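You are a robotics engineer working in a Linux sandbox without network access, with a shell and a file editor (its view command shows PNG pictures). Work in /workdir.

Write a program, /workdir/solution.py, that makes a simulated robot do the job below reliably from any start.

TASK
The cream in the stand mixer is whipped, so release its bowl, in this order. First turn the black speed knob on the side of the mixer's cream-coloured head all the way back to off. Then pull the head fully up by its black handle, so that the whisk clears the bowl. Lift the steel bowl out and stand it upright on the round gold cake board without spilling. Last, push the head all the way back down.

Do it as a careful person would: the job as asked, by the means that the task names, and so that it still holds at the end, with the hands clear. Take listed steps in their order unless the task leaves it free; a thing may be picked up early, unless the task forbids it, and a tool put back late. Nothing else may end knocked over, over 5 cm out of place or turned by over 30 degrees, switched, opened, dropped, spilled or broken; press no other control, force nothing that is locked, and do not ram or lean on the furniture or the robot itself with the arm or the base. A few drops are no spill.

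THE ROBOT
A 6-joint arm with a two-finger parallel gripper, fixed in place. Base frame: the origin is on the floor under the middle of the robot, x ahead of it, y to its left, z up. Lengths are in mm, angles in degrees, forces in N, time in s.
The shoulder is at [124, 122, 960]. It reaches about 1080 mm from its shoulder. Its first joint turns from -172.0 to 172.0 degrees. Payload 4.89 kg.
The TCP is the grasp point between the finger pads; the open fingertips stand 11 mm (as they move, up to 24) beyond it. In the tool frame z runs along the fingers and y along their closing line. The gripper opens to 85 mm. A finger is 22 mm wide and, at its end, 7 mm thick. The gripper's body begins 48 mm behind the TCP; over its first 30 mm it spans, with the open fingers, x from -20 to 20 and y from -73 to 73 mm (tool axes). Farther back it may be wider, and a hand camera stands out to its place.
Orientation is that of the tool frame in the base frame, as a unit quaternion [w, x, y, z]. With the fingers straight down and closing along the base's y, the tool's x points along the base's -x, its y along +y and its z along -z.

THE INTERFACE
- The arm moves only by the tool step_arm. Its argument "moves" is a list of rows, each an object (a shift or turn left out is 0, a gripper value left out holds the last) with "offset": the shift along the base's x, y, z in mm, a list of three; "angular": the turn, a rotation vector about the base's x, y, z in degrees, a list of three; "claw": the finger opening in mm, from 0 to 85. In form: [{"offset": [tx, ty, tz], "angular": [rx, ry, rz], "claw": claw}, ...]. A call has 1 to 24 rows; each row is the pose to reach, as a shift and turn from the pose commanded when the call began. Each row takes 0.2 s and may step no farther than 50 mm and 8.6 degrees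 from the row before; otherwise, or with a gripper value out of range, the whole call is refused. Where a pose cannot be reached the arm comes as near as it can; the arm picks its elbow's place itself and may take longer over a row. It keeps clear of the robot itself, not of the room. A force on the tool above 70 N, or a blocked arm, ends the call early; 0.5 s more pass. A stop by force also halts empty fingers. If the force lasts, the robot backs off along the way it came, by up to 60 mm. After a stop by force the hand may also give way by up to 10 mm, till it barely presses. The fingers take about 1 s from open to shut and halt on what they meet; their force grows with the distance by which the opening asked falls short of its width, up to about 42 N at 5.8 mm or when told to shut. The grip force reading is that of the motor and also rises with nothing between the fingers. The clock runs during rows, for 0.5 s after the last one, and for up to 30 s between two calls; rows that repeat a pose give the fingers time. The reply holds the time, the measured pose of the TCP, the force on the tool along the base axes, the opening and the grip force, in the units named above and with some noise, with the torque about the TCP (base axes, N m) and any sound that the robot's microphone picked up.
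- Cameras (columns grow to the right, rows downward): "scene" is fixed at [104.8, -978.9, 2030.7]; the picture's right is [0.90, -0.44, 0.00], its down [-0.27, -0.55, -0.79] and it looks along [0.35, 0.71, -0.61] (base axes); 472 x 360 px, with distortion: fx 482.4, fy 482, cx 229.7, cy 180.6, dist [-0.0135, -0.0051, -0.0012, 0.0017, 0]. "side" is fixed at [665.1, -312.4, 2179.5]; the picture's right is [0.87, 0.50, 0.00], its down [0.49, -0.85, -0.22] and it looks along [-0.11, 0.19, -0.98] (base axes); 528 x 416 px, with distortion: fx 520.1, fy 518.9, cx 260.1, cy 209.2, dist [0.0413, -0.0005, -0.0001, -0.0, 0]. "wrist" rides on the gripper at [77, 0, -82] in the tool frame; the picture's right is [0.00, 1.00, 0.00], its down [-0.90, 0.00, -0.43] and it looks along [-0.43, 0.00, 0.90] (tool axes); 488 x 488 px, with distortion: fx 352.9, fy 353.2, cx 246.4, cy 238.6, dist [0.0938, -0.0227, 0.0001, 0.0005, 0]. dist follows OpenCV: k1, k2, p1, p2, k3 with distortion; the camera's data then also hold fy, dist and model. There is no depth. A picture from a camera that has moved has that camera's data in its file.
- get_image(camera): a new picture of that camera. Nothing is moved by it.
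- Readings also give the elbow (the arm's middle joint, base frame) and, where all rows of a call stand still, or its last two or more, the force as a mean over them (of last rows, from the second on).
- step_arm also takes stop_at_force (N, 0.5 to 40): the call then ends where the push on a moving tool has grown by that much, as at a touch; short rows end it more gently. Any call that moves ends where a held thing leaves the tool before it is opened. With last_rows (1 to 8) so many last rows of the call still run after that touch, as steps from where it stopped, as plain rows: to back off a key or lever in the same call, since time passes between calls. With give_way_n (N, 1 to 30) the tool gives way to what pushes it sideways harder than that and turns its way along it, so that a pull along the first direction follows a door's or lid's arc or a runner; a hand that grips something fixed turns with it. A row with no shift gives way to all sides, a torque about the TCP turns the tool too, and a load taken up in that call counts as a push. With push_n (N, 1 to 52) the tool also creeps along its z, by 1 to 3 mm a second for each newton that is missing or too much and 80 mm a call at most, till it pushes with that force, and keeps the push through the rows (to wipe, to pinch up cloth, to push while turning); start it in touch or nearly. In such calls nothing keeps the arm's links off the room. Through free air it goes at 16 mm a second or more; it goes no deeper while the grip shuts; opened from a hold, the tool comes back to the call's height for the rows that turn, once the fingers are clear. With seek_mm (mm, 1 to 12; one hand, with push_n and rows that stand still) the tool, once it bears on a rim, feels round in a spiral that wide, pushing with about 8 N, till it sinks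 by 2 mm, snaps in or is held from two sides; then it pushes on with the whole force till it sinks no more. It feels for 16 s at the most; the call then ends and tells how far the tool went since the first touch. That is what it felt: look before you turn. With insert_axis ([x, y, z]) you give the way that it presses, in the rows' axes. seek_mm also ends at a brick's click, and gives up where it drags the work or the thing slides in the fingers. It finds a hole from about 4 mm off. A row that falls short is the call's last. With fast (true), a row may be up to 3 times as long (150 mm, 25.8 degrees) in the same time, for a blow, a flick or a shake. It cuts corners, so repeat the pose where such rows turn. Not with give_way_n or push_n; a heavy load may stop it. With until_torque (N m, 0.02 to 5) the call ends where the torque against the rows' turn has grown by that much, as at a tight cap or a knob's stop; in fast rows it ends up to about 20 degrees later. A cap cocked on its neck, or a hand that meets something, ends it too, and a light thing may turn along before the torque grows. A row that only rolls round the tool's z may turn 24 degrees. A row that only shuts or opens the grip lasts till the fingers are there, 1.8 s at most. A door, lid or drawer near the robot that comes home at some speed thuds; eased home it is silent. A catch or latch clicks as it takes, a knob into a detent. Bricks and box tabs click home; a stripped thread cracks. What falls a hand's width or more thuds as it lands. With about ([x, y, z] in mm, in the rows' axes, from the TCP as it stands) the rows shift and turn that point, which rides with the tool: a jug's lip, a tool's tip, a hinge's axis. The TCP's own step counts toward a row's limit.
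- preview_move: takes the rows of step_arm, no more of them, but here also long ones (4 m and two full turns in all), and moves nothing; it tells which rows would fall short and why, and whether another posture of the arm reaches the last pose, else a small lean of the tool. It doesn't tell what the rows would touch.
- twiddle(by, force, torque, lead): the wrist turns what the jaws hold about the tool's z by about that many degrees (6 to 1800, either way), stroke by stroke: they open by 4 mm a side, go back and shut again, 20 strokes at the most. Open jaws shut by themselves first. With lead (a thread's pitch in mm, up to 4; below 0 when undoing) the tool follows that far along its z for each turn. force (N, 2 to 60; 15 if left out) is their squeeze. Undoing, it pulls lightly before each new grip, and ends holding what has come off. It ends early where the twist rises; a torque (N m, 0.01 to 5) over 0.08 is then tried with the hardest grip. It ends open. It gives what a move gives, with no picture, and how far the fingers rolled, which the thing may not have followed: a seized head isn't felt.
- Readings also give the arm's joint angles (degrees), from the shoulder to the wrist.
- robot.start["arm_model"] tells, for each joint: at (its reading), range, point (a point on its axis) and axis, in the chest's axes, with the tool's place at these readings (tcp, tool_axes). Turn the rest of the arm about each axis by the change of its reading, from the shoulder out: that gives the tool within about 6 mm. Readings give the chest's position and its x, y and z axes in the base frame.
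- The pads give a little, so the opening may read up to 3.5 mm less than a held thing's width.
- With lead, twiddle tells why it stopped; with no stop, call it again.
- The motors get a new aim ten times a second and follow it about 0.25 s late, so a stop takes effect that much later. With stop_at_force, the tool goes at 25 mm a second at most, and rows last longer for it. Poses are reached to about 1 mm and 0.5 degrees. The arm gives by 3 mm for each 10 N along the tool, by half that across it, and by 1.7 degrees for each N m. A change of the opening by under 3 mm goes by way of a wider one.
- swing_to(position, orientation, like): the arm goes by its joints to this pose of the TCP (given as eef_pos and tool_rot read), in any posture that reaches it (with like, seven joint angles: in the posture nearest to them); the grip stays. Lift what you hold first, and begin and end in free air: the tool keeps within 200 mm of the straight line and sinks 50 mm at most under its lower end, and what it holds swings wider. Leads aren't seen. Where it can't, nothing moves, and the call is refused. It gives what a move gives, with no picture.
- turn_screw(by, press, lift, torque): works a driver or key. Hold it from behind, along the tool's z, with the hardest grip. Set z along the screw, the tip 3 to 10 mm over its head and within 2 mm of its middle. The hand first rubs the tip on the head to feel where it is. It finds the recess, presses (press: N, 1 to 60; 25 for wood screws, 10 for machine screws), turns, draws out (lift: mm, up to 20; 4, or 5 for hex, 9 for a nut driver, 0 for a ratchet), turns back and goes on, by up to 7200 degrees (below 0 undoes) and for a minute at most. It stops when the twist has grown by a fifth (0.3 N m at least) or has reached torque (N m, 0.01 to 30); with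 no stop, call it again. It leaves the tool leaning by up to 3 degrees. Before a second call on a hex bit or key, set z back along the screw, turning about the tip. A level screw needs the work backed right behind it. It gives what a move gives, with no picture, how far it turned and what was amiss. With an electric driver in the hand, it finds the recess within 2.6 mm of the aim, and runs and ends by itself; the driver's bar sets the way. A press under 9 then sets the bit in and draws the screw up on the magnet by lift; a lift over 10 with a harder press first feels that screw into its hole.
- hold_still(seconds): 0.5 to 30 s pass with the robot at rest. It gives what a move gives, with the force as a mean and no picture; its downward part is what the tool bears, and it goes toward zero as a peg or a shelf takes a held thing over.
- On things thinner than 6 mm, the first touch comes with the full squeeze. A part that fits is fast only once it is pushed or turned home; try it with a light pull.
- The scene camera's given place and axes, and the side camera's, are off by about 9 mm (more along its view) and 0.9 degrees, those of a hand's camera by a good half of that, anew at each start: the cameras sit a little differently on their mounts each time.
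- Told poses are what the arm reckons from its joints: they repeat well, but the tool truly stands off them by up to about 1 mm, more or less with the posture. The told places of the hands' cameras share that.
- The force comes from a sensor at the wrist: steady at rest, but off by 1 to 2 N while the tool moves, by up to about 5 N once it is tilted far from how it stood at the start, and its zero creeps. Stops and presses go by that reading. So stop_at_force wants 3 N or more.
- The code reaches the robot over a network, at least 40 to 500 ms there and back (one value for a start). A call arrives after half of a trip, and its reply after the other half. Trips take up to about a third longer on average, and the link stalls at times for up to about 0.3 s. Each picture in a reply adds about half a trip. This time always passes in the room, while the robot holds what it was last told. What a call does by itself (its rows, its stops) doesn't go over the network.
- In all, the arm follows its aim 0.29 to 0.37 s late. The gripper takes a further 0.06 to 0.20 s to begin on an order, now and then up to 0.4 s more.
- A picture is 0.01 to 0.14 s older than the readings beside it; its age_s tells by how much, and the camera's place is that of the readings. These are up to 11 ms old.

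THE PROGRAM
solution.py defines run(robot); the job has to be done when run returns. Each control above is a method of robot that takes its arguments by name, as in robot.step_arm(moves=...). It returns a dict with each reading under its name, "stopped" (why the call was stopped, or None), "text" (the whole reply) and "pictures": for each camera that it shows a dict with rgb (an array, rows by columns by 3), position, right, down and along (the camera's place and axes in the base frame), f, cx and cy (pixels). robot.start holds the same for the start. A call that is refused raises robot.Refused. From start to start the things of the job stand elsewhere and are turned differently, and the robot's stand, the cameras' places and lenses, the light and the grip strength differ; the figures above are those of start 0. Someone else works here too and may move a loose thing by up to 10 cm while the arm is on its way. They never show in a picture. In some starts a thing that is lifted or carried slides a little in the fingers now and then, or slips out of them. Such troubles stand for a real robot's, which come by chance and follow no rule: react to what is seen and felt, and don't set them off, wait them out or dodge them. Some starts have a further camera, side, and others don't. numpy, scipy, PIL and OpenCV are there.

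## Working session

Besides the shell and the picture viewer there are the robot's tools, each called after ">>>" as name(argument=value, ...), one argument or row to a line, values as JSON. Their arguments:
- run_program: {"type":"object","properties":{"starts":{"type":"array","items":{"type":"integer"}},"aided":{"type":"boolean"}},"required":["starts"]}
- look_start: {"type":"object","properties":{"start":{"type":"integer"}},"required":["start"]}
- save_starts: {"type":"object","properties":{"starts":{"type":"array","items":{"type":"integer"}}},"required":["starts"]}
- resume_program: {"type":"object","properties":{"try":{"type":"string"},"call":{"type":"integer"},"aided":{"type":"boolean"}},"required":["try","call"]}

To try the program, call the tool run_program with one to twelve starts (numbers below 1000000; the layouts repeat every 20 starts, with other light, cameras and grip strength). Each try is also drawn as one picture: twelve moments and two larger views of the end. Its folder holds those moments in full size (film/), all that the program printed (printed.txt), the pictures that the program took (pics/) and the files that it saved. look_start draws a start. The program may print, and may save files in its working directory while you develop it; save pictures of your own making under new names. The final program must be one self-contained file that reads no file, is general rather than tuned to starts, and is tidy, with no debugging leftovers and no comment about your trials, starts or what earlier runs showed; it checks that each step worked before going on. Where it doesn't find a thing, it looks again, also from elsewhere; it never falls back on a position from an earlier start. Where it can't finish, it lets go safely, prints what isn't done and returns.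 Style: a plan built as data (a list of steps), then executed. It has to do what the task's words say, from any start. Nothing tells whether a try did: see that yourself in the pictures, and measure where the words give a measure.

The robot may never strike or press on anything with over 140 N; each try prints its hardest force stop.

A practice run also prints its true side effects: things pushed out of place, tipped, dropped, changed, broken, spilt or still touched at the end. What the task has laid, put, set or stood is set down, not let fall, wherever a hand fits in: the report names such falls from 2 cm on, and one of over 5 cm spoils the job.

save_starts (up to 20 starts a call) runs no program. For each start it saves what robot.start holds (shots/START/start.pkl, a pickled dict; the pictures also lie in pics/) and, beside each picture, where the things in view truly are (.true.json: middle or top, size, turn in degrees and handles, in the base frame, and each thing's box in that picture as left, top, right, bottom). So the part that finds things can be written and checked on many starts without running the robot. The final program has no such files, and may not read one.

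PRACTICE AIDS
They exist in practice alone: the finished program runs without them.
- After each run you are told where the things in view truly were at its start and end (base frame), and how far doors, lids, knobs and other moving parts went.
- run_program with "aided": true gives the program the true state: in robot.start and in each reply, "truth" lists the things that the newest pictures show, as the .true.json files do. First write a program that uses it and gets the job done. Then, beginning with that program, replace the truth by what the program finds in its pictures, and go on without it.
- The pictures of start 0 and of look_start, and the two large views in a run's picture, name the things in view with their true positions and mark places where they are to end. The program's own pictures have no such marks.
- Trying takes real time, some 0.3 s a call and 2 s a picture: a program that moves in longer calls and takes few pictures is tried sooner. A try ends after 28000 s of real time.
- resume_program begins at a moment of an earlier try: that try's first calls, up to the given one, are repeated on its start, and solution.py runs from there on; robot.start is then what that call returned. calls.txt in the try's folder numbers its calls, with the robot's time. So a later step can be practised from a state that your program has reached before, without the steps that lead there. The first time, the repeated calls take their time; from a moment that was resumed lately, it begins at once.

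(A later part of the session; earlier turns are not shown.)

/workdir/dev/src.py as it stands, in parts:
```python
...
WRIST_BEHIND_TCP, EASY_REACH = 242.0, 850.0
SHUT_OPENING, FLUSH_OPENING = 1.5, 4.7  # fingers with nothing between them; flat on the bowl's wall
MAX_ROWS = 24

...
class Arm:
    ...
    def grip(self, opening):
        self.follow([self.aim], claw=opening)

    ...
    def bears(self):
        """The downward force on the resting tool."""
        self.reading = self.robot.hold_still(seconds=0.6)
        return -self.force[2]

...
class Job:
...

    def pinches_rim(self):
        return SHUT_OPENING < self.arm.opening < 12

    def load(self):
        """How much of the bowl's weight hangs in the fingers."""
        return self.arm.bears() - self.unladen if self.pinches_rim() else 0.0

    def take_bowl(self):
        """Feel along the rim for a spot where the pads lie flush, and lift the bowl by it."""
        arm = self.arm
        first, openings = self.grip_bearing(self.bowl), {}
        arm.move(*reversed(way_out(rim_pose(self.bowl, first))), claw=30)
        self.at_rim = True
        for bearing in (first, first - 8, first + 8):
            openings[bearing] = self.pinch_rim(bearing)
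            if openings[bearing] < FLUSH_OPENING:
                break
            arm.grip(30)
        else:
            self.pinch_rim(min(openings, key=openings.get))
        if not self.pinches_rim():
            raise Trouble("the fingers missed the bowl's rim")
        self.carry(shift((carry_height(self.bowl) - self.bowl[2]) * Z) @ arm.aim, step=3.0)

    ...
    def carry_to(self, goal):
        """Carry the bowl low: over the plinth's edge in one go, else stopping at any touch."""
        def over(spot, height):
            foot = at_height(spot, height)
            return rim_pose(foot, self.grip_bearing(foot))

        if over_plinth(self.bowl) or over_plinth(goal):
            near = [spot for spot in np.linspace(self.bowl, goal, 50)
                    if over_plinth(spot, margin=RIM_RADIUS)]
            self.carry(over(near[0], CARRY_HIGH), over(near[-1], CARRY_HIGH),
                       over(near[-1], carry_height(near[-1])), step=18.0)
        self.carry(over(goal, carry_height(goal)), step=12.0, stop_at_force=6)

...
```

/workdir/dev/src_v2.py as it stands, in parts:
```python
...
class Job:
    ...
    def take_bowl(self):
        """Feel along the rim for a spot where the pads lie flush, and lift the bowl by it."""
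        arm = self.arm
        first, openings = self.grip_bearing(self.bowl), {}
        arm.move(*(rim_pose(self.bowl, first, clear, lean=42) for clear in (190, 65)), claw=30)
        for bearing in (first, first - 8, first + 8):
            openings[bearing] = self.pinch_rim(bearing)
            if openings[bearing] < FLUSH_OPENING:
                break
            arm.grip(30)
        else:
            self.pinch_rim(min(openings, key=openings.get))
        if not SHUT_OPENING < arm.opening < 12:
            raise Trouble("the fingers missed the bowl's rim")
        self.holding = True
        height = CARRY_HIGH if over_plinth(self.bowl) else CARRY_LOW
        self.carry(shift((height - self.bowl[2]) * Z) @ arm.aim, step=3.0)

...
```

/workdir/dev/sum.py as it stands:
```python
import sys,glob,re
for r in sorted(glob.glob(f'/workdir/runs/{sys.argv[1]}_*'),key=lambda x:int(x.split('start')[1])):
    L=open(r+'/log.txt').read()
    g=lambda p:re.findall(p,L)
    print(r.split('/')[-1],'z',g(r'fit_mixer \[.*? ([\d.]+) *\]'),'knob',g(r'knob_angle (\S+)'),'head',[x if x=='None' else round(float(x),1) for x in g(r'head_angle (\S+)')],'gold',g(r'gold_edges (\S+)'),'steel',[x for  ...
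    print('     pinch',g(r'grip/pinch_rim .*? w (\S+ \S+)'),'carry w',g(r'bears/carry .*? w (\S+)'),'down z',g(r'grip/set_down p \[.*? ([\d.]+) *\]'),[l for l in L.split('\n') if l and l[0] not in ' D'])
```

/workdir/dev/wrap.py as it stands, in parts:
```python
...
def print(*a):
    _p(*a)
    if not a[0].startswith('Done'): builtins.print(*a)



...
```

>>> run_program(
  starts=[30,21,22,23,24,25,29],
)

```text
start 30: the program ran to its end; ended at 149 s after 78 calls; force stops 0; side effects: none; picture: runs/013_start30/film.png
truly, at the start (base frame, mm): stand mixer speed dial middle [594.0, -372.0, 1198.0], turned to 40.0 degrees (shut 0.0, open 120.0); stand mixer head middle [593.0, -268.0, 1196.0], turned to -0.0 degrees (shut 0.0, open 50.0); mixer bowl middle [523.0, -224.0, 1026.0], turned -135.0 degrees; cake board middle [672.0, 18.0, 911.0], turned 47.0 degrees
truly, at the end (base frame, mm): stand mixer speed dial middle [594.0, -372.0, 1198.0], turned to 0.0 degrees (shut 0.0, open 120.0); stand mixer head middle [593.0, -268.0, 1196.0], turned to -0.0 degrees (shut 0.0, open 50.0); mixer bowl middle [663.0, 1.0, 988.0], turned -133.0 degrees; cake board middle [672.0, 18.0, 911.0], turned 47.0 degrees; stand mixer beater middle [536.0, -211.0, 1041.0], turned to 11931.2 degrees (shut 0.0, open 180.0)
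truly, parts that move: stand mixer speed dial turns from 0 (shut) to 120 (open) degrees: 40 at the start, -0 to 40 on the way, 0 at the end; stand mixer head turns from 0 (shut) to 50 (open) degrees: -0 at the start, -0 to 50 on the way, -0 at the end; stand mixer beater turns from 0 (shut) to 180 (open) degrees: 6113.4 at the start, 6113.4 to 11931.2 on the way, 11931.2 at the end; microwave door turns from 0 (shut) to 100 (open) degrees: 0 at the start, 0 to 0 on the way, 0 at the end; colouring pump slides from 0 (shut) to 13 (open) mm: -0 at the start, -0 to -0 on the way, -0 at the end
cameras ['scene', 'wrist', 'side']
INJECT opening at bowl y 0 row 7 of 9

start 21: the program ran to its end; ended at 206 s after 108 calls; force stops 0; side effects: none; picture: runs/013_start21/film.png
truly, at the start (base frame, mm): stand mixer speed dial middle [700.0, -407.0, 1198.0], turned to 40.0 degrees (shut 0.0, open 120.0); stand mixer head middle [699.0, -303.0, 1196.0], turned to -0.0 degrees (shut 0.0, open 50.0); mixer bowl middle [629.0, -259.0, 1026.0], turned -135.0 degrees; cake board middle [806.0, 49.0, 911.0], turned -177.0 degrees
truly, at the end (base frame, mm): stand mixer speed dial middle [700.0, -407.0, 1198.0], turned to 0.0 degrees (shut 0.0, open 120.0); stand mixer head middle [699.0, -303.0, 1196.0], turned to -0.0 degrees (shut 0.0, open 50.0); mixer bowl middle [795.0, 35.0, 988.0], turned -133.0 degrees; cake board middle [806.0, 49.0, 911.0], turned -177.0 degrees; stand mixer beater middle [642.0, -246.0, 1041.0], turned to 11146.4 degrees (shut 0.0, open 180.0)
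truly, parts that move: stand mixer speed dial turns from 0 (shut) to 120 (open) degrees: 40 at the start, -0 to 40 on the way, 0 at the end; stand mixer head turns from 0 (shut) to 50 (open) degrees: -0 at the start, -0 to 50 on the way, -0 at the end; stand mixer beater turns from 0 (shut) to 180 (open) degrees: 5681.4 at the start, 5681.4 to 11146.4 on the way, 11146.4 at the end; microwave door turns from 0 (shut) to 100 (open) degrees: 0 at the start, 0 to 0 on the way, 0 at the end; top prep counter drawer slides from 0 (shut) to 475 (open) mm: 0 at the start, 0 to 0 on the way, 0 at the end; second prep counter drawer slides from 0 (shut) to 475 (open) mm: 0 at the start, 0 to 0 on the way, 0 at the end; colouring pump slides from 0 (shut) to 13 (open) mm: -0 at the start, -0 to -0 on the way, -0 at the end
cameras ['scene', 'wrist', 'side']
INJECT opening at bowl y -35 row 2 of 16
stand the bowl on the cake board: the hand no longer bears the bowl
stand the bowl on the cake board: the hand no longer bears the bowl

start 22: the program ran to its end; ended at 189 s after 99 calls; force stops 0; side effects: none; picture: runs/013_start22/film.png
truly, at the start (base frame, mm): stand mixer speed dial middle [630.0, -407.0, 1198.0], turned to 40.0 degrees (shut 0.0, open 120.0); stand mixer head middle [629.0, -303.0, 1196.0], turned to -0.0 degrees (shut 0.0, open 50.0); mixer bowl middle [558.0, -259.0, 1026.0], turned -135.0 degrees; cake board middle [745.0, 98.0, 911.0], turned -12.0 degrees
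truly, at the end (base frame, mm): stand mixer speed dial middle [630.0, -407.0, 1198.0], turned to 0.0 degrees (shut 0.0, open 120.0); stand mixer head middle [629.0, -303.0, 1196.0], turned to -0.0 degrees (shut 0.0, open 50.0); mixer bowl middle [732.0, 82.0, 988.0], turned -133.0 degrees; cake board middle [745.0, 98.0, 911.0], turned -12.0 degrees; stand mixer beater middle [571.0, -246.0, 1041.0], turned to 11448.9 degrees (shut 0.0, open 180.0)
truly, parts that move: stand mixer speed dial turns from 0 (shut) to 120 (open) degrees: 40 at the start, -0 to 40 on the way, 0 at the end; stand mixer head turns from 0 (shut) to 50 (open) degrees: -0 at the start, -0 to 50 on the way, -0 at the end; stand mixer beater turns from 0 (shut) to 180 (open) degrees: 5865 at the start, 5865 to 11448.9 on the way, 11448.9 at the end; microwave door turns from 0 (shut) to 100 (open) degrees: 0 at the start, 0 to 0 on the way, 0 at the end; top prep counter drawer slides from 0 (shut) to 475 (open) mm: 0 at the start, 0 to 0 on the way, 0 at the end; second prep counter drawer slides from 0 (shut) to 475 (open) mm: 0 at the start, 0 to 0 on the way, 0 at the end; colouring pump slides from 0 (shut) to 13 (open) mm: -0 at the start, -0 to -0 on the way, -0 at the end
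cameras ['scene', 'wrist', 'side']
INJECT opening at bowl y -80 row 5 of 17
stand the bowl on the cake board: the arm stopped on its way (stopped in row 17: the held thing left the tool; the commanded pose is now the measured one)

start 23: the program ran to its end; ended at 208 s after 158 calls; force stops 0; side effects: mixer bowl tipped; spilled 41 ml or g; something was spilt; picture: runs/013_start23/film.png
truly, at the start (base frame, mm): stand mixer speed dial middle [700.0, -407.0, 1198.0], turned to 40.0 degrees (shut 0.0, open 120.0); stand mixer head middle [699.0, -303.0, 1196.0], turned to -0.0 degrees (shut 0.0, open 50.0); mixer bowl middle [629.0, -259.0, 1026.0], turned -135.0 degrees; cake board middle [856.0, 59.0, 911.0], turned -20.0 degrees
truly, at the end (base frame, mm): stand mixer speed dial middle [743.0, -450.0, 1216.0], turned to 0.1 degrees (shut 0.0, open 120.0); stand mixer head middle [760.0, -363.0, 1272.0], turned to 49.9 degrees (shut 0.0, open 50.0); mixer bowl middle [743.0, -114.0, 1005.0], turned -134.0 degrees; cake board middle [856.0, 59.0, 911.0], turned -20.0 degrees; stand mixer beater middle [639.0, -243.0, 1234.0], turned to 10880.1 degrees (shut 0.0, open 180.0)
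truly, parts that move: stand mixer speed dial turns from 0 (shut) to 120 (open) degrees: 40 at the start, 0.1 to 40 on the way, 0.1 at the end; stand mixer head turns from 0 (shut) to 50 (open) degrees: -0 at the start, -0 to 50 on the way, 49.9 at the end; stand mixer beater turns from 0 (shut) to 180 (open) degrees: 5533.8 at the start, 5533.8 to 10880.1 on the way, 10880.1 at the end; microwave door turns from 0 (shut) to 100 (open) degrees: 0 at the start, 0 to 0 on the way, 0 at the end
cameras ['scene', 'wrist', 'side']
INJECT opening at bowl y -117 row 7 of 16
stand the bowl on the cake board: the hand no longer bears the bowl
stand the bowl on the cake board: the bowl is not to be seen standing upright
stand the bowl on the cake board: the bowl is not to be seen standing upright
stand the bowl on the cake board: the bowl is not to be seen standing upright
stand the bowl on the cake board: the bowl is not to be seen standing upright
stand the bowl on the cake board: the bowl is not to be seen standing upright
stand the bowl on the cake board: the bowl is not to be seen standing upright
stand the bowl on the cake board: the bowl is not to be seen standing upright
Not done: stand the bowl on the cake board; push the head all the way down; take the hand clear

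start 24: the program ran to its end; ended at 231 s after 158 calls; force stops 0; side effects: mixer bowl tipped; spilled 90 ml or g; something was spilt; mixer bowl was let fall 3 cm into its place; picture: runs/013_start24/film.png
truly, at the start (base frame, mm): stand mixer speed dial middle [665.0, -372.0, 1198.0], turned to 40.0 degrees (shut 0.0, open 120.0); stand mixer head middle [664.0, -268.0, 1196.0], turned to -0.0 degrees (shut 0.0, open 50.0); mixer bowl middle [594.0, -224.0, 1026.0], turned -135.0 degrees; cake board middle [864.0, 61.0, 911.0], turned 25.0 degrees
truly, at the end (base frame, mm): stand mixer speed dial middle [708.0, -415.0, 1216.0], turned to 0.0 degrees (shut 0.0, open 120.0); stand mixer head middle [724.0, -328.0, 1272.0], turned to 50.0 degrees (shut 0.0, open 50.0); mixer bowl middle [737.0, -95.0, 1004.0], turned -130.0 degrees; cake board middle [864.0, 61.0, 911.0], turned 25.0 degrees; stand mixer beater middle [604.0, -208.0, 1234.0], turned to 11708.0 degrees (shut 0.0, open 180.0)
truly, parts that move: stand mixer speed dial turns from 0 (shut) to 120 (open) degrees: 40 at the start, -0 to 40 on the way, 0 at the end; stand mixer head turns from 0 (shut) to 50 (open) degrees: -0 at the start, -0 to 50 on the way, 50 at the end; stand mixer beater turns from 0 (shut) to 180 (open) degrees: 5811 at the start, 5811 to 11708 on the way, 11708 at the end; microwave door turns from 0 (shut) to 100 (open) degrees: 0 at the start, 0 to 0 on the way, 0 at the end; colouring pump slides from 0 (shut) to 13 (open) mm: -0 at the start, -0 to -0 on the way, -0 at the end
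cameras ['scene', 'wrist', 'side']
INJECT opening at bowl y -154 row 9 of 16
stand the bowl on the cake board: the hand no longer bears the bowl
stand the bowl on the cake board: the bowl is not to be seen standing upright
stand the bowl on the cake board: the bowl is not to be seen standing upright
stand the bowl on the cake board: the bowl is not to be seen standing upright
stand the bowl on the cake board: the bowl is not to be seen standing upright
stand the bowl on the cake board: the bowl is not to be seen standing upright
stand the bowl on the cake board: the bowl is not to be seen standing upright
stand the bowl on the cake board: the bowl is not to be seen standing upright
Not done: stand the bowl on the cake board; push the head all the way down; take the hand clear

start 25: the program ran to its end; ended at 184 s after 95 calls; force stops 0; side effects: none; picture: runs/013_start25/film.png
truly, at the start (base frame, mm): stand mixer speed dial middle [700.0, -407.0, 1198.0], turned to 40.0 degrees (shut 0.0, open 120.0); stand mixer head middle [699.0, -303.0, 1196.0], turned to -0.0 degrees (shut 0.0, open 50.0); mixer bowl middle [629.0, -259.0, 1026.0], turned -135.0 degrees; cake board middle [875.0, 91.0, 911.0], turned -19.0 degrees
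truly, at the end (base frame, mm): stand mixer speed dial middle [700.0, -407.0, 1198.0], turned to 0.0 degrees (shut 0.0, open 120.0); stand mixer head middle [699.0, -303.0, 1196.0], turned to -0.0 degrees (shut 0.0, open 50.0); mixer bowl middle [870.0, 66.0, 988.0], turned -122.0 degrees; cake board middle [875.0, 90.0, 911.0], turned -19.0 degrees; stand mixer beater middle [642.0, -246.0, 1041.0], turned to 11232.8 degrees (shut 0.0, open 180.0)
truly, parts that move: stand mixer speed dial turns from 0 (shut) to 120 (open) degrees: 40 at the start, -0 to 40 on the way, 0 at the end; stand mixer head turns from 0 (shut) to 50 (open) degrees: -0 at the start, -0 to 50 on the way, -0 at the end; stand mixer beater turns from 0 (shut) to 180 (open) degrees: 5843.4 at the start, 5843.4 to 11232.8 on the way, 11232.8 at the end; microwave door turns from 0 (shut) to 100 (open) degrees: 0 at the start, 0 to 0 on the way, 0 at the end; top prep counter drawer slides from 0 (shut) to 475 (open) mm: 0 at the start, 0 to 0 on the way, 0 at the end; colouring pump slides from 0 (shut) to 13 (open) mm: -0 at the start, -0 to -0 on the way, -0 at the end
cameras ['scene', 'wrist', 'side']
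INJECT opening at bowl y -205 row 12 of 16
stand the bowl on the cake board: the hand no longer bears the bowl

start 29: the program ran to its end; ended at 206 s after 105 calls; force stops 0; side effects: none; picture: runs/013_start29/film.png
truly, at the start (base frame, mm): stand mixer speed dial middle [700.0, -407.0, 1198.0], turned to 40.0 degrees (shut 0.0, open 120.0); stand mixer head middle [699.0, -303.0, 1196.0], turned to -0.0 degrees (shut 0.0, open 50.0); mixer bowl middle [629.0, -259.0, 1026.0], turned -135.0 degrees; cake board middle [888.0, -10.0, 911.0], turned 66.0 degrees
truly, at the end (base frame, mm): stand mixer speed dial middle [700.0, -407.0, 1198.0], turned to 0.0 degrees (shut 0.0, open 120.0); stand mixer head middle [699.0, -303.0, 1196.0], turned to -0.0 degrees (shut 0.0, open 50.0); mixer bowl middle [875.0, -22.0, 988.0], turned -133.0 degrees; cake board middle [885.0, -15.0, 911.0], turned 66.0 degrees; stand mixer beater middle [642.0, -246.0, 1041.0], turned to 11837.6 degrees (shut 0.0, open 180.0)
truly, parts that move: stand mixer speed dial turns from 0 (shut) to 120 (open) degrees: 40 at the start, -0 to 40 on the way, 0 at the end; stand mixer head turns from 0 (shut) to 50 (open) degrees: -0 at the start, -0 to 50 on the way, -0 at the end; stand mixer beater turns from 0 (shut) to 180 (open) degrees: 5908.2 at the start, 5908.2 to 11837.6 on the way, 11837.6 at the end; microwave door turns from 0 (shut) to 100 (open) degrees: 0 at the start, 0 to 0 on the way, 0 at the end; top prep counter drawer slides from 0 (shut) to 475 (open) mm: 0 at the start, 0 to 0 on the way, 0 at the end; colouring pump slides from 0 (shut) to 13 (open) mm: -0 at the start, -0 to -0 on the way, -0 at the end; second prep counter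 drawer slides from 0 (shut) to 475 (open) mm: 0 at the start, 0 to 0 on the way, 0 at the end
cameras ['scene', 'wrist', 'side']
INJECT opening at bowl y -303 row 6 of 10
stand the bowl on the cake board: the arm stopped on its way (stopped in row 7: the force on the tool changed by as much as was asked; the commanded pose now lies on the row's line, as far along as the tool got)
```

```bash
cd /workdir/dev; sed -i 's/step=18.0)/step=24.0)/' src.py; sed -i "s#g(r'bears/carry .\*? w (\\\\S+)')#g(r'carry/carry_to .*? w (\\\\S+)')#" sum.py; grep -n carry sum.py; cat src.py wrap.py > ../solution.py
```

```text
6:    print('     pinch',g(r'grip/pinch_rim .*? w (\S+ \S+)'),'carry w',g(r'carry/carry_to .*? w (\S+)'),'down z',g(r'grip/set_down p \[.*? ([\d.]+) *\]'),[l for l in L.split('\n') if l and l[0] not in ' D'])
```

>>> run_program(
  starts=[52,53,54,55,56,57,58,59,60,61,62,67],
)

```text
start 52: the program ran to its end; ended at 177 s after 79 calls; force stops 0; side effects: none; picture: runs/014_start52/film.png
truly, at the start (base frame, mm): stand mixer speed dial middle [630.0, -407.0, 1198.0], turned to 40.0 degrees (shut 0.0, open 120.0); stand mixer head middle [629.0, -303.0, 1196.0], turned to -0.0 degrees (shut 0.0, open 50.0); mixer bowl middle [558.0, -259.0, 1026.0], turned -135.0 degrees; cake board middle [678.0, 93.0, 911.0], turned 10.0 degrees
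truly, at the end (base frame, mm): stand mixer speed dial middle [629.0, -407.0, 1198.0], turned to 0.0 degrees (shut 0.0, open 120.0); stand mixer head middle [629.0, -303.0, 1196.0], turned to -0.0 degrees (shut 0.0, open 50.0); mixer bowl middle [666.0, 77.0, 988.0], turned -134.0 degrees; cake board middle [678.0, 93.0, 911.0], turned 10.0 degrees; stand mixer beater middle [571.0, -246.0, 1041.0], turned to 12291.3 degrees (shut 0.0, open 180.0)
truly, parts that move: stand mixer speed dial turns from 0 (shut) to 120 (open) degrees: 40 at the start, -0 to 40 on the way, 0 at the end; stand mixer head turns from 0 (shut) to 50 (open) degrees: -0 at the start, -0 to 50 on the way, -0 at the end; stand mixer beater turns from 0 (shut) to 180 (open) degrees: 5695.8 at the start, 5695.8 to 12291.3 on the way, 12291.3 at the end; microwave door turns from 0 (shut) to 100 (open) degrees: 0 at the start, 0 to 0 on the way, 0 at the end; colouring pump slides from 0 (shut) to 13 (open) mm: -0 at the start, -0 to -0 on the way, -0 at the end
cameras ['scene', 'wrist', 'side']

start 53: the program ran to its end; ended at 167 s after 79 calls; force stops 0; side effects: none; picture: runs/014_start53/film.png
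truly, at the start (base frame, mm): stand mixer speed dial middle [700.0, -407.0, 1198.0], turned to 40.0 degrees (shut 0.0, open 120.0); stand mixer head middle [699.0, -303.0, 1196.0], turned to -0.0 degrees (shut 0.0, open 50.0); mixer bowl middle [629.0, -259.0, 1026.0], turned -135.0 degrees; cake board middle [865.0, 89.0, 911.0], turned -13.0 degrees
truly, at the end (base frame, mm): stand mixer speed dial middle [700.0, -407.0, 1198.0], turned to 0.0 degrees (shut 0.0, open 120.0); stand mixer head middle [699.0, -303.0, 1196.0], turned to -0.0 degrees (shut 0.0, open 50.0); mixer bowl middle [855.0, 72.0, 988.0], turned -128.0 degrees; cake board middle [865.0, 89.0, 911.0], turned -13.0 degrees; stand mixer beater middle [642.0, -246.0, 1041.0], turned to 12075.2 degrees (shut 0.0, open 180.0)
truly, parts that move: stand mixer speed dial turns from 0 (shut) to 120 (open) degrees: 40 at the start, -0 to 40 on the way, 0 at the end; stand mixer head turns from 0 (shut) to 50 (open) degrees: -0 at the start, -0 to 50 on the way, -0 at the end; stand mixer beater turns from 0 (shut) to 180 (open) degrees: 6048.6 at the start, 6048.6 to 12075.2 on the way, 12075.2 at the end; microwave door turns from 0 (shut) to 100 (open) degrees: 0 at the start, 0 to 0 on the way, 0 at the end; top prep counter drawer slides from 0 (shut) to 475 (open) mm: 0 at the start, 0 to 0 on the way, 0 at the end; colouring pump slides from 0 (shut) to 13 (open) mm: -0 at the start, -0 to -0 on the way, -0 at the end; second prep counter drawer slides from 0 (shut) to 475 (open) mm: 0 at the start, 0 to 0 on the way, 0 at the end
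cameras ['scene', 'wrist', 'side']

start 54: the program ran to its end; ended at 154 s after 79 calls; force stops 0; side effects: none; picture: runs/014_start54/film.png
truly, at the start (base frame, mm): stand mixer speed dial middle [700.0, -407.0, 1198.0], turned to 40.0 degrees (shut 0.0, open 120.0); stand mixer head middle [699.0, -303.0, 1196.0], turned to -0.0 degrees (shut 0.0, open 50.0); mixer bowl middle [629.0, -259.0, 1026.0], turned -135.0 degrees; cake board middle [729.0, 76.0, 911.0], turned -85.0 degrees
truly, at the end (base frame, mm): stand mixer speed dial middle [700.0, -407.0, 1198.0], turned to 0.0 degrees (shut 0.0, open 120.0); stand mixer head middle [699.0, -303.0, 1196.0], turned to -0.0 degrees (shut 0.0, open 50.0); mixer bowl middle [716.0, 63.0, 988.0], turned -135.0 degrees; cake board middle [729.0, 76.0, 911.0], turned -85.0 degrees; stand mixer beater middle [642.0, -246.0, 1041.0], turned to 11196.9 degrees (shut 0.0, open 180.0)
truly, parts that move: stand mixer speed dial turns from 0 (shut) to 120 (open) degrees: 40 at the start, -0 to 40 on the way, 0 at the end; stand mixer head turns from 0 (shut) to 50 (open) degrees: -0 at the start, -0 to 50 on the way, -0 at the end; stand mixer beater turns from 0 (shut) to 180 (open) degrees: 5512.2 at the start, 5512.2 to 11196.9 on the way, 11196.9 at the end; microwave door turns from 0 (shut) to 100 (open) degrees: 0 at the start, 0 to 0 on the way, 0 at the end; top prep counter drawer slides from 0 (shut) to 475 (open) mm: 0 at the start, 0 to 0 on the way, 0 at the end
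cameras ['scene', 'wrist', 'side']

start 55: the program ran to its end; ended at 155 s after 79 calls; force stops 0; side effects: none; picture: runs/014_start55/film.png
truly, at the start (base frame, mm): stand mixer speed dial middle [665.0, -301.0, 1198.0], turned to 40.0 degrees (shut 0.0, open 120.0); stand mixer head middle [664.0, -197.0, 1196.0], turned to -0.0 degrees (shut 0.0, open 50.0); mixer bowl middle [594.0, -153.0, 1026.0], turned -135.0 degrees; cake board middle [837.0, 175.0, 911.0], turned 172.0 degrees
truly, at the end (base frame, mm): stand mixer speed dial middle [665.0, -301.0, 1198.0], turned to 0.0 degrees (shut 0.0, open 120.0); stand mixer head middle [664.0, -197.0, 1196.0], turned to -0.0 degrees (shut 0.0, open 50.0); mixer bowl middle [828.0, 159.0, 988.0], turned -122.0 degrees; cake board middle [837.0, 175.0, 911.0], turned 172.0 degrees; stand mixer beater middle [607.0, -140.0, 1041.0], turned to 11211.2 degrees (shut 0.0, open 180.0)
truly, parts that move: stand mixer speed dial turns from 0 (shut) to 120 (open) degrees: 40 at the start, -0 to 40 on the way, 0 at the end; stand mixer head turns from 0 (shut) to 50 (open) degrees: -0 at the start, -0 to 50 on the way, -0 at the end; stand mixer beater turns from 0 (shut) to 180 (open) degrees: 5544.6 at the start, 5544.6 to 11211.2 on the way, 11211.2 at the end; microwave door turns from 0 (shut) to 100 (open) degrees: 0 at the start, 0 to 0 on the way, 0 at the end; top prep counter drawer slides from 0 (shut) to 475 (open) mm: 0 at the start, 0 to 0 on the way, 0 at the end; colouring pump slides from 0 (shut) to 13 (open) mm: -0 at the start, -0 to -0 on the way, -0 at the end; second prep counter drawer slides from 0 (shut) to 475 (open) mm: 0 at the start, 0 to 0 on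 the way, 0 at the end
cameras ['scene', 'wrist', 'side']

start 56: the program ran to its end; ended at 169 s after 81 calls; force stops 0; side effects: none; picture: runs/014_start56/film.png
truly, at the start (base frame, mm): stand mixer speed dial middle [700.0, -336.0, 1198.0], turned to 40.0 degrees (shut 0.0, open 120.0); stand mixer head middle [699.0, -232.0, 1196.0], turned to -0.0 degrees (shut 0.0, open 50.0); mixer bowl middle [629.0, -188.0, 1026.0], turned -135.0 degrees; cake board middle [765.0, 181.0, 911.0], turned 25.0 degrees
truly, at the end (base frame, mm): stand mixer speed dial middle [700.0, -336.0, 1198.0], turned to 0.0 degrees (shut 0.0, open 120.0); stand mixer head middle [699.0, -232.0, 1196.0], turned to -0.0 degrees (shut 0.0, open 50.0); mixer bowl middle [754.0, 162.0, 988.0], turned -133.0 degrees; cake board middle [765.0, 181.0, 911.0], turned 25.0 degrees; stand mixer beater middle [642.0, -175.0, 1041.0], turned to 11585.6 degrees (shut 0.0, open 180.0)
truly, parts that move: stand mixer speed dial turns from 0 (shut) to 120 (open) degrees: 40 at the start, -0 to 40 on the way, 0 at the end; stand mixer head turns from 0 (shut) to 50 (open) degrees: -0 at the start, -0 to 50 on the way, -0 at the end; stand mixer beater turns from 0 (shut) to 180 (open) degrees: 5371.8 at the start, 5371.8 to 11585.6 on the way, 11585.6 at the end; microwave door turns from 0 (shut) to 100 (open) degrees: 0 at the start, 0 to 0 on the way, 0 at the end; colouring pump slides from 0 (shut) to 13 (open) mm: -0 at the start, -0 to -0 on the way, -0 at the end
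cameras ['scene', 'wrist', 'side']

start 57: the program ran to its end; ended at 151 s after 79 calls; force stops 0; side effects: none; picture: runs/014_start57/film.png
truly, at the start (base frame, mm): stand mixer speed dial middle [665.0, -301.0, 1198.0], turned to 40.0 degrees (shut 0.0, open 120.0); stand mixer head middle [664.0, -197.0, 1196.0], turned to -0.0 degrees (shut 0.0, open 50.0); mixer bowl middle [594.0, -153.0, 1026.0], turned -135.0 degrees; cake board middle [812.0, 85.0, 911.0], turned -115.0 degrees
truly, at the end (base frame, mm): stand mixer speed dial middle [665.0, -301.0, 1198.0], turned to 0.0 degrees (shut 0.0, open 120.0); stand mixer head middle [664.0, -197.0, 1196.0], turned to -0.0 degrees (shut 0.0, open 50.0); mixer bowl middle [799.0, 72.0, 988.0], turned -135.0 degrees; cake board middle [812.0, 85.0, 911.0], turned -115.0 degrees; stand mixer beater middle [607.0, -140.0, 1041.0], turned to 11168.0 degrees (shut 0.0, open 180.0)
truly, parts that move: stand mixer speed dial turns from 0 (shut) to 120 (open) degrees: 40 at the start, -0 to 40 on the way, 0 at the end; stand mixer head turns from 0 (shut) to 50 (open) degrees: -0 at the start, -0 to 50 on the way, -0 at the end; stand mixer beater turns from 0 (shut) to 180 (open) degrees: 5580.6 at the start, 5580.6 to 11168 on the way, 11168 at the end; microwave door turns from 0 (shut) to 100 (open) degrees: 0 at the start, 0 to 0 on the way, 0 at the end
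cameras ['scene', 'wrist', 'side']

start 58: the program ran to its end; ended at 159 s after 79 calls; force stops 0; side effects: none; picture: runs/014_start58/film.png
truly, at the start (base frame, mm): stand mixer speed dial middle [736.0, -372.0, 1198.0], turned to 40.0 degrees (shut 0.0, open 120.0); stand mixer head middle [735.0, -268.0, 1196.0], turned to -0.0 degrees (shut 0.0, open 50.0); mixer bowl middle [664.0, -224.0, 1026.0], turned -135.0 degrees; cake board middle [792.0, 58.0, 911.0], turned -18.0 degrees
truly, at the end (base frame, mm): stand mixer speed dial middle [736.0, -372.0, 1198.0], turned to 0.0 degrees (shut 0.0, open 120.0); stand mixer head middle [735.0, -268.0, 1196.0], turned to -0.0 degrees (shut 0.0, open 50.0); mixer bowl middle [780.0, 44.0, 988.0], turned -135.0 degrees; cake board middle [792.0, 58.0, 911.0], turned -18.0 degrees; stand mixer beater middle [677.0, -211.0, 1041.0], turned to 11556.8 degrees (shut 0.0, open 180.0)
truly, parts that move: stand mixer speed dial turns from 0 (shut) to 120 (open) degrees: 40 at the start, -0 to 40 on the way, 0 at the end; stand mixer head turns from 0 (shut) to 50 (open) degrees: -0 at the start, -0 to 50 on the way, -0 at the end; stand mixer beater turns from 0 (shut) to 180 (open) degrees: 5728.2 at the start, 5728.2 to 11556.8 on the way, 11556.8 at the end; microwave door turns from 0 (shut) to 100 (open) degrees: 0 at the start, 0 to 0 on the way, 0 at the end; top prep counter drawer slides from 0 (shut) to 475 (open) mm: 0 at the start, 0 to 0 on the way, 0 at the end; colouring pump slides from 0 (shut) to 13 (open) mm: -0 at the start, -0 to -0 on the way, -0 at the end; second prep counter drawer slides from 0 (shut) to 475 (open) mm: 0 at the start, 0 to 0 on the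 way, 0 at the end
cameras ['scene', 'wrist', 'side']

start 59: the program ran to its end; ended at 161 s after 79 calls; force stops 0; side effects: none; picture: runs/014_start59/film.png
truly, at the start (base frame, mm): stand mixer speed dial middle [736.0, -372.0, 1198.0], turned to 40.0 degrees (shut 0.0, open 120.0); stand mixer head middle [735.0, -268.0, 1196.0], turned to -0.0 degrees (shut 0.0, open 50.0); mixer bowl middle [664.0, -224.0, 1026.0], turned -135.0 degrees; cake board middle [881.0, 27.0, 911.0], turned -100.0 degrees
truly, at the end (base frame, mm): stand mixer speed dial middle [736.0, -372.0, 1198.0], turned to 0.0 degrees (shut 0.0, open 120.0); stand mixer head middle [735.0, -268.0, 1196.0], turned to -0.0 degrees (shut 0.0, open 50.0); mixer bowl middle [870.0, 10.0, 988.0], turned -129.0 degrees; cake board middle [881.0, 27.0, 911.0], turned -100.0 degrees; stand mixer beater middle [677.0, -211.0, 1041.0], turned to 12248.0 degrees (shut 0.0, open 180.0)
truly, parts that move: stand mixer speed dial turns from 0 (shut) to 120 (open) degrees: 40 at the start, -0 to 40 on the way, 0 at the end; stand mixer head turns from 0 (shut) to 50 (open) degrees: -0 at the start, -0 to 50 on the way, -0 at the end; stand mixer beater turns from 0 (shut) to 180 (open) degrees: 5998.2 at the start, 5998.2 to 12248 on the way, 12248 at the end; microwave door turns from 0 (shut) to 100 (open) degrees: 0 at the start, 0 to 0 on the way, 0 at the end; colouring pump slides from 0 (shut) to 13 (open) mm: -0 at the start, -0 to -0 on the way, -0 at the end
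cameras ['scene', 'wrist', 'side']

start 60: the program ran to its end; ended at 161 s after 80 calls; force stops 0; side effects: none; picture: runs/014_start60/film.png
truly, at the start (base frame, mm): stand mixer speed dial middle [630.0, -407.0, 1198.0], turned to 40.0 degrees (shut 0.0, open 120.0); stand mixer head middle [629.0, -303.0, 1196.0], turned to -0.0 degrees (shut 0.0, open 50.0); mixer bowl middle [558.0, -259.0, 1026.0], turned -135.0 degrees; cake board middle [718.0, 133.0, 911.0], turned 180.0 degrees
truly, at the end (base frame, mm): stand mixer speed dial middle [630.0, -407.0, 1198.0], turned to 0.0 degrees (shut 0.0, open 120.0); stand mixer head middle [629.0, -303.0, 1196.0], turned to -0.0 degrees (shut 0.0, open 50.0); mixer bowl middle [707.0, 119.0, 988.0], turned -135.0 degrees; cake board middle [718.0, 133.0, 911.0], turned 180.0 degrees; stand mixer beater middle [571.0, -246.0, 1041.0], turned to 11290.4 degrees (shut 0.0, open 180.0)
truly, parts that move: stand mixer speed dial turns from 0 (shut) to 120 (open) degrees: 40 at the start, -0 to 40 on the way, 0 at the end; stand mixer head turns from 0 (shut) to 50 (open) degrees: -0 at the start, -0 to 50 on the way, -0 at the end; stand mixer beater turns from 0 (shut) to 180 (open) degrees: 5602.2 at the start, 5602.2 to 11290.4 on the way, 11290.4 at the end; microwave door turns from 0 (shut) to 100 (open) degrees: 0 at the start, 0 to 0 on the way, 0 at the end; top prep counter drawer slides from 0 (shut) to 475 (open) mm: 0 at the start, 0 to 0 on the way, 0 at the end; colouring pump slides from 0 (shut) to 13 (open) mm: -0 at the start, -0 to -0 on the way, -0 at the end; second prep counter drawer slides from 0 (shut) to 475 (open) mm: 0 at the start, 0 to 0 on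 the way, 0 at the end
cameras ['scene', 'wrist', 'side']

start 61: the program ran to its end; ended at 153 s after 79 calls; force stops 0; side effects: none; picture: runs/014_start61/film.png
truly, at the start (base frame, mm): stand mixer speed dial middle [700.0, -407.0, 1198.0], turned to 40.0 degrees (shut 0.0, open 120.0); stand mixer head middle [699.0, -303.0, 1196.0], turned to -0.0 degrees (shut 0.0, open 50.0); mixer bowl middle [629.0, -259.0, 1026.0], turned -135.0 degrees; cake board middle [806.0, 49.0, 911.0], turned -177.0 degrees
truly, at the end (base frame, mm): stand mixer speed dial middle [700.0, -407.0, 1198.0], turned to 0.0 degrees (shut 0.0, open 120.0); stand mixer head middle [699.0, -303.0, 1196.0], turned to -0.0 degrees (shut 0.0, open 50.0); mixer bowl middle [794.0, 37.0, 988.0], turned -135.0 degrees; cake board middle [806.0, 49.0, 911.0], turned -177.0 degrees; stand mixer beater middle [642.0, -246.0, 1041.0], turned to 11657.6 degrees (shut 0.0, open 180.0)
truly, parts that move: stand mixer speed dial turns from 0 (shut) to 120 (open) degrees: 40 at the start, -0 to 40 on the way, 0 at the end; stand mixer head turns from 0 (shut) to 50 (open) degrees: -0 at the start, -0 to 50 on the way, -0 at the end; stand mixer beater turns from 0 (shut) to 180 (open) degrees: 5605.8 at the start, 5605.8 to 11657.6 on the way, 11657.6 at the end; microwave door turns from 0 (shut) to 100 (open) degrees: 0 at the start, 0 to 0 on the way, 0 at the end; colouring pump slides from 0 (shut) to 13 (open) mm: -0 at the start, -0 to -0 on the way, -0 at the end
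cameras ['scene', 'wrist', 'side']

start 62: the program ran to its end; ended at 198 s after 95 calls; force stops 0; side effects: none; picture: runs/014_start62/film.png
truly, at the start (base frame, mm): stand mixer speed dial middle [630.0, -407.0, 1198.0], turned to 40.0 degrees (shut 0.0, open 120.0); stand mixer head middle [629.0, -303.0, 1196.0], turned to -0.0 degrees (shut 0.0, open 50.0); mixer bowl middle [558.0, -259.0, 1026.0], turned -135.0 degrees; cake board middle [745.0, 98.0, 911.0], turned -12.0 degrees
truly, at the end (base frame, mm): stand mixer speed dial middle [630.0, -407.0, 1198.0], turned to 0.0 degrees (shut 0.0, open 120.0); stand mixer head middle [629.0, -303.0, 1196.0], turned to -0.0 degrees (shut 0.0, open 50.0); mixer bowl middle [734.0, 82.0, 988.0], turned -134.0 degrees; cake board middle [745.0, 98.0, 911.0], turned -12.0 degrees; stand mixer beater middle [571.0, -246.0, 1041.0], turned to 11801.6 degrees (shut 0.0, open 180.0)
truly, parts that move: stand mixer speed dial turns from 0 (shut) to 120 (open) degrees: 40 at the start, -0 to 40 on the way, 0 at the end; stand mixer head turns from 0 (shut) to 50 (open) degrees: -0 at the start, -0 to 50 on the way, -0 at the end; stand mixer beater turns from 0 (shut) to 180 (open) degrees: 5796.6 at the start, 5796.6 to 11801.6 on the way, 11801.6 at the end; microwave door turns from 0 (shut) to 100 (open) degrees: 0 at the start, 0 to 0 on the way, 0 at the end; top prep counter drawer slides from 0 (shut) to 475 (open) mm: 0 at the start, 0 to 0 on the way, 0 at the end; colouring pump slides from 0 (shut) to 13 (open) mm: -0 at the start, -0 to -0 on the way, -0 at the end
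cameras ['scene', 'wrist', 'side']
stand the bowl on the cake board: the hand no longer bears the bowl

start 67: the program ran to its end; ended at 172 s after 79 calls; force stops 0; side effects: none; picture: runs/014_start67/film.png
truly, at the start (base frame, mm): stand mixer speed dial middle [665.0, -301.0, 1198.0], turned to 40.0 degrees (shut 0.0, open 120.0); stand mixer head middle [664.0, -197.0, 1196.0], turned to -0.0 degrees (shut 0.0, open 50.0); mixer bowl middle [594.0, -153.0, 1026.0], turned -135.0 degrees; cake board middle [800.0, 282.0, 911.0], turned 130.0 degrees
truly, at the end (base frame, mm): stand mixer speed dial middle [665.0, -301.0, 1198.0], turned to 0.0 degrees (shut 0.0, open 120.0); stand mixer head middle [664.0, -197.0, 1196.0], turned to -0.0 degrees (shut 0.0, open 50.0); mixer bowl middle [793.0, 264.0, 988.0], turned -116.0 degrees; cake board middle [800.0, 282.0, 911.0], turned 130.0 degrees; stand mixer beater middle [607.0, -140.0, 1041.0], turned to 12413.6 degrees (shut 0.0, open 180.0)
truly, parts that move: stand mixer speed dial turns from 0 (shut) to 120 (open) degrees: 40 at the start, -0 to 40 on the way, 0 at the end; stand mixer head turns from 0 (shut) to 50 (open) degrees: -0 at the start, -0 to 50 on the way, -0 at the end; stand mixer beater turns from 0 (shut) to 180 (open) degrees: 5955 at the start, 5955 to 12413.6 on the way, 12413.6 at the end; microwave door turns from 0 (shut) to 100 (open) degrees: 0 at the start, 0 to 0 on the way, 0 at the end; colouring pump slides from 0 (shut) to 13 (open) mm: -0 at the start, -0 to -0 on the way, -0 at the end
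cameras ['scene', 'wrist', 'side']
```

```bash
cd /workdir; cat > dev/sum2.py <<'EOF'
import sys,glob,re
for r in sorted(glob.glob(f'/workdir/runs/{sys.argv[1]}_*'),key=lambda x:int(x.split('start')[1])):
    L=open(r+'/log.txt').read()
    g=lambda p:' '.join(re.findall(p,L))
    print(r.split('start')[-1],'z',g(r'fit_mixer \[.*? ([\d.]+) *\]'),'| knob',g(r'knob_angle (\S+)'),'| head',' '.join(x if x=='None' else str(round(float(x),1)) for x in g(r'head_angle (\S+)').split()),'| gold',g(r'gold_edges (\S+)'),'| pinch',g(r'grip/pinch_rim .*? w (\S+ \S+)'),'| down',g(r'grip/set_down p \[.*? ([\d.]+) *\]'),[l[-40:] for l in L.split('\n') if l and l[0] not in ' D'] or '')
EOF
python3 dev/sum2.py 014; sed -n '/take_bowl/,/Done: stand/p' runs/014_start62/log.txt | cut -c1-150 | head -22
```

```text
52 z 912.8 | knob 44 2 | head -0.4 49.7 49.6 -0.4 | gold 0.95 0.09 0.43 | pinch 3.2 33.1 | down 135.5 
53 z 911.4 | knob 42 2 | head -0.2 49.8 49.8 -0.2 | gold 0.95 0.05 0.43 | pinch 3.6 18.5 | down 139.7 
54 z 912. | knob 42 1 | head -0.0 49.8 49.8 -0.0 | gold 0.96 0.09 0.42 | pinch 3.7 25.0 | down 136.7 
55 z 910.9 | knob 43 1 | head -0.1 49.8 49.8 0.0 | gold 0.93 0.08 0.43 | pinch 3.5 28.0 | down 136.9 
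56 z 910.4 | knob 43 1 | head 0.1 49.8 49.9 0.2 | gold 0.94 0.11 0.44 | pinch 3.2 36.5 | down 134.5 
57 z 911.8 | knob 42 1 | head -0.1 49.9 49.9 0.0 | gold 0.95 0.09 0.44 | pinch 3.1 31.2 | down 136.5 
58 z 913.1 | knob 44 1 | head -0.3 49.7 49.7 -0.2 | gold 0.94 0.08 0.42 | pinch 3.6 19.2 | down 137.6 
59 z 910.8 | knob 43 1 | head -0.2 49.8 49.8 -0.2 | gold 0.93 0.1 0.43 | pinch 3.6 39.1 | down 134.5 
60 z 910.3 | knob 42 1 | head 0.0 49.8 49.8 0.1 | gold 0.94 0.09 0.43 | pinch 3.1 31.8 | down 136.5 
61 z 911.3 | knob 43 2 | head -0.0 50.0 49.8 -0.1 | gold 0.93 0.09 0.42 | pinch 3.6 19.1 | down 137. 
62 z 912.9 | knob 44 1 | head -0.3 49.7 49.7 -0.2 | gold 0.95 0.08 0.44 | pinch 3.6 20.5 3.1 19.7 | down 142.4 140.1 ['board: the hand no longer bears the bowl']
67 z 910.5 | knob 42 1 | head 0.1 49.8 49.8 0.1 | gold 0.95 0.03 0.44 | pinch 3.6 24.8 | down 150.6 
  [45] t89 take_bowl/move_bowl p [266.9 -87.7 222.1] F [ 1.1 -0.1  0.6] T [-0.01  0.1  -0.01] w 30.0 0.0 q [-26. 119.]  
  [46] t92 approach/pinch_rim p [225.3 -94.1 174.9] F [0.7 0.4 0.2] T [-0.06  0.11  0.04] w 30.0 0.1 q [-27. 112.]  
  [47] t94 bears/pinch_rim p [225.6 -94.  175. ] F [1.  0.3 0. ] T [-0.05  0.16  0.02] w 30.0 0.0 q [-27. 112.]  
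  [48] t95 grip/pinch_rim p [225.4 -94.1 174.8] F [ 0.5 -0.6  0. ] T [-0.43 -0.02  0.01] w 3.6 20.5 q [-28. 112.]  
  [49] t98 carry/take_bowl p [225.7 -94.1 200.6] F [ 0.6  0.3 -8.2] T [-0.83 -0.08  0.  ] w 4.8 21.9 q [-27. 109.]  
  [50] t99 bears/load p [225.6 -94.2 200.5] F [ 0.4  0.1 -8.2] T [-0.85 -0.09  0.  ] w 4.8 21.1 q [-27. 109.]  
  [51] t103 carry/carry_to p [ 298.4 -317.4  171.2] F [ 0.1  0.6 -3.2] T [-0.62 -0.04 -0.01] w 10.9 22.4 q [-1. 95.]  
  [52] t104 bears/load p [ 298.1 -316.7  173.2] F [ 0.4  0.4 -2.3] T [-0.71 -0.11  0.  ] w 9.2 23.6 q [-1. 95.]  
stand the bowl on the cake board: the hand no longer bears the bowl
  [53] t105 bears/load p [ 298.2 -316.9  173.1] F [ 0.8 -0.1 -2.3] T [-0.72 -0.04 -0.01] w 9.2 23.7 q [-1. 95.]  
  [54] t111 set_down/let_go p [ 298.5 -317.5  142.6] F [ 0.1 -1.9  0.2] T [-0.49 -0.16  0.02] w 3.1 19.6 q [-1. 98.] stopped in row 24: the force on t
  [55] t112 bears/load p [ 298.6 -317.4  142.6] F [-0.1 -2.1  0.6] T [-0.49 -0.14  0.03] w 3.1 20.1 q [-1. 98.]  
  [56] t114 grip/set_down p [ 298.2 -316.7  142.4] F [ 0.4  0.4 -0.3] T [-0.06  0.1   0.03] w 30.0 0.1 q [-1. 97.]  
  [57] t116 set_down/let_go p [ 341.4 -309.6  191.5] F [ 0.9 -0.1  0.2] T [-0.01  0.11 -0.02] w 30.0 0.1 q [  4. 104.]  
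  [58] t119 move_bowl/carry_out p [400.6 -19.1 479.7] F [ 0.7 -0.1 -0.1] T [ 0.01  0.13 -0.01] w 85.1 0.1 q [-28.  76.]  
  [59] t121 survey_bowl/move_bowl p [408.3 -85.5 320.1] F [-0.1  0.1 -0.3] T [-0.04  0.02  0.01] w 85.1 0.0 q [-30. 102.]  
  [60] pic ['survey_bowl', 'move_bowl']
  [61] t123 survey_bowl/move_bowl p [ 453.3 -149.5  320.5] F [ 0.2  0.2 -0.4] T [-0.05  0.08  0.  ] w 85.1 0.0 q [-10.  99.]  
  [62] pic ['survey_bowl', 'move_bowl']
   == steel_edges 0.31 [ 334.5 -183.4  190. ] base [ 608.5  -23.4 1102.9]
   == steel_edges 0.91 [ 277.5 -220.9  153. ] base [ 675.3  -37.2 1065.9]
  [63] t126 take_bowl/move_bowl p [ 341.4 -307.2  186.1] F [0.9 0.2 0.2] T [-0.05  0.13  0.03] w 30.5 0.0 q [  4. 104.]  
```

```bash
cd /workdir/dev; python3 - <<'EOF'
s=open('src.py').read()
def rep(a,b):
    global s
    assert s.count(a)==1,(s.count(a),a)
    s=s.replace(a,b)
rep('''    def pinches_rim(self):
        return SHUT_OPENING < self.arm.opening < 12

''','')
rep('''        return self.arm.bears() - self.unladen if self.pinches_rim() else 0.0
''','''        pinched = SHUT_OPENING < self.arm.opening < ASTRIDE_OPENING - 3
        return self.arm.bears() - self.unladen if pinched else 0.0
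''')
rep("        if not self.pinches_rim():\n","        if not SHUT_OPENING < arm.opening < 12:\n")
rep("SHUT_OPENING, FLUSH_OPENING = 1.5, 4.7  # fingers with nothing between them; flat on the bowl's wall\n",
"""SHUT_OPENING = 1.5  # the fingers with nothing between them
FLUSH_OPENING, ASTRIDE_OPENING = 4.7, 30.0  # flat on the bowl's wall; free of it on both sides
""")
rep("first))), claw=30)","first))), claw=ASTRIDE_OPENING)")
assert s.count("arm.grip(30)")==2
s=s.replace("arm.grip(30)","arm.grip(ASTRIDE_OPENING)")
open('src.py','w').write(s)
EOF
sed 's/step=24.0)/step=10.0)/' src.py | cat - wrap.py > ../solution.py; sed -n '/take_bowl/,/Done: stand/p' ../runs/014_start67/log.txt | cut -c1-150 | head -16
```

```text
  [45] t91 take_bowl/move_bowl p [266.7 -88.3 223. ] F [ 2.  -0.4  1.9] T [ 0.07  0.06 -0.08] w 30.0 0.1 q [-10. 114.]  
  [46] t95 approach/pinch_rim p [226.1 -94.1 175.5] F [ 2.  -0.6  1.4] T [ 0.09  0.13 -0.06] w 30.0 0.1 q [-14. 108.]  
  [47] t96 bears/pinch_rim p [226.1 -94.1 175.7] F [ 1.3 -0.8  1.8] T [ 0.12  0.03 -0.08] w 30.0 0.0 q [-14. 108.]  
  [48] t98 grip/pinch_rim p [226.2 -94.6 175.2] F [ 1.9 -1.6  1.4] T [-0.53 -0.12 -0.08] w 3.6 24.8 q [-14. 108.]  
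  [49] t101 carry/take_bowl p [225.9 -94.1 200.1] F [ 1.6 -0.  -7.7] T [-0.82 -0.01 -0.03] w 4.3 25.5 q [-13. 105.]  
  [50] t102 bears/load p [225.9 -94.1 200.1] F [ 1.5 -0.5 -7.5] T [-0.76 -0.04 -0.08] w 4.3 25.3 q [-13. 105.]  
  [51] t106 carry/carry_to p [ 308.4 -316.4  175.3] F [ 1.5 -0.2 -6.4] T [-0.68 -0.15 -0.05] w 8.4 27.6 q [10. 84.]  
  [52] t107 bears/load p [ 308.  -315.9  175.2] F [ 0.3 -0.7 -6.5] T [-0.62 -0.27 -0.05] w 8.4 28.0 q [10. 84.]  
  [53] t117 carry/carry_to p [ 414.6 -518.5  174.8] F [ 0.7 -0.1 -7. ] T [-0.59 -0.37 -0.05] w 8.4 27.4 q [23. 56.]  
  [54] t119 bears/load p [ 414.5 -518.5  174.9] F [ 1.1 -0.5 -7.3] T [-0.55 -0.3  -0.09] w 8.4 28.2 q [23. 56.]  
  [55] pic ['move_bowl', 'carry_out']
   == gold_edges 0.03 [ 337.  -466.5    3. ] base [841.3 283.8 913.5]
  [56] t120 bears/load p [ 414.5 -518.5  174.9] F [ 1.3 -0.6 -6.5] T [-0.52 -0.32 -0.09] w 8.4 27.6 q [23. 56.]  
  [57] t125 set_down/move_bowl p [ 414.6 -519.1  150.5] F [ 1.2  0.5 -5.3] T [-0.45 -0.34 -0.06] w 3.6 24.3 q [23. 58.] stopped in row 20: the force o
  [58] t127 bears/load p [ 414.2 -518.5  151.3] F [ 2.  -0.7 -5.6] T [-0.47 -0.28 -0.12] w 4.1 24.9 q [23. 58.]  
  [59] t128 set_down/move_bowl p [ 414.3 -518.5  150.8] F [ 1.3 -3.5  0.3] T [-0.32 -0.42 -0.12] w 3.6 24.3 q [23. 58.]  
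```

>>> run_program(
  starts=[62],
)

```text
start 62: the program ran to its end; ended at 168 s after 80 calls; force stops 0; side effects: none; picture: runs/015_start62/film.png
truly, at the start (base frame, mm): stand mixer speed dial middle [630.0, -407.0, 1198.0], turned to 40.0 degrees (shut 0.0, open 120.0); stand mixer head middle [629.0, -303.0, 1196.0], turned to -0.0 degrees (shut 0.0, open 50.0); mixer bowl middle [558.0, -259.0, 1026.0], turned -135.0 degrees; cake board middle [745.0, 98.0, 911.0], turned -12.0 degrees
truly, at the end (base frame, mm): stand mixer speed dial middle [629.0, -407.0, 1198.0], turned to 0.0 degrees (shut 0.0, open 120.0); stand mixer head middle [629.0, -303.0, 1196.0], turned to -0.0 degrees (shut 0.0, open 50.0); mixer bowl middle [731.0, 86.0, 988.0], turned -136.0 degrees; cake board middle [745.0, 98.0, 911.0], turned -12.0 degrees; stand mixer beater middle [571.0, -246.0, 1041.0], turned to 11700.8 degrees (shut 0.0, open 180.0)
truly, parts that move: stand mixer speed dial turns from 0 (shut) to 120 (open) degrees: 40 at the start, -0 to 40 on the way, 0 at the end; stand mixer head turns from 0 (shut) to 50 (open) degrees: -0 at the start, -0 to 50 on the way, -0 at the end; stand mixer beater turns from 0 (shut) to 180 (open) degrees: 5645.4 at the start, 5645.4 to 11700.8 on the way, 11700.8 at the end; microwave door turns from 0 (shut) to 100 (open) degrees: 0 at the start, 0 to 0 on the way, 0 at the end; colouring pump slides from 0 (shut) to 13 (open) mm: -0 at the start, -0 to -0 on the way, -0 at the end
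cameras ['scene', 'wrist', 'side']
```

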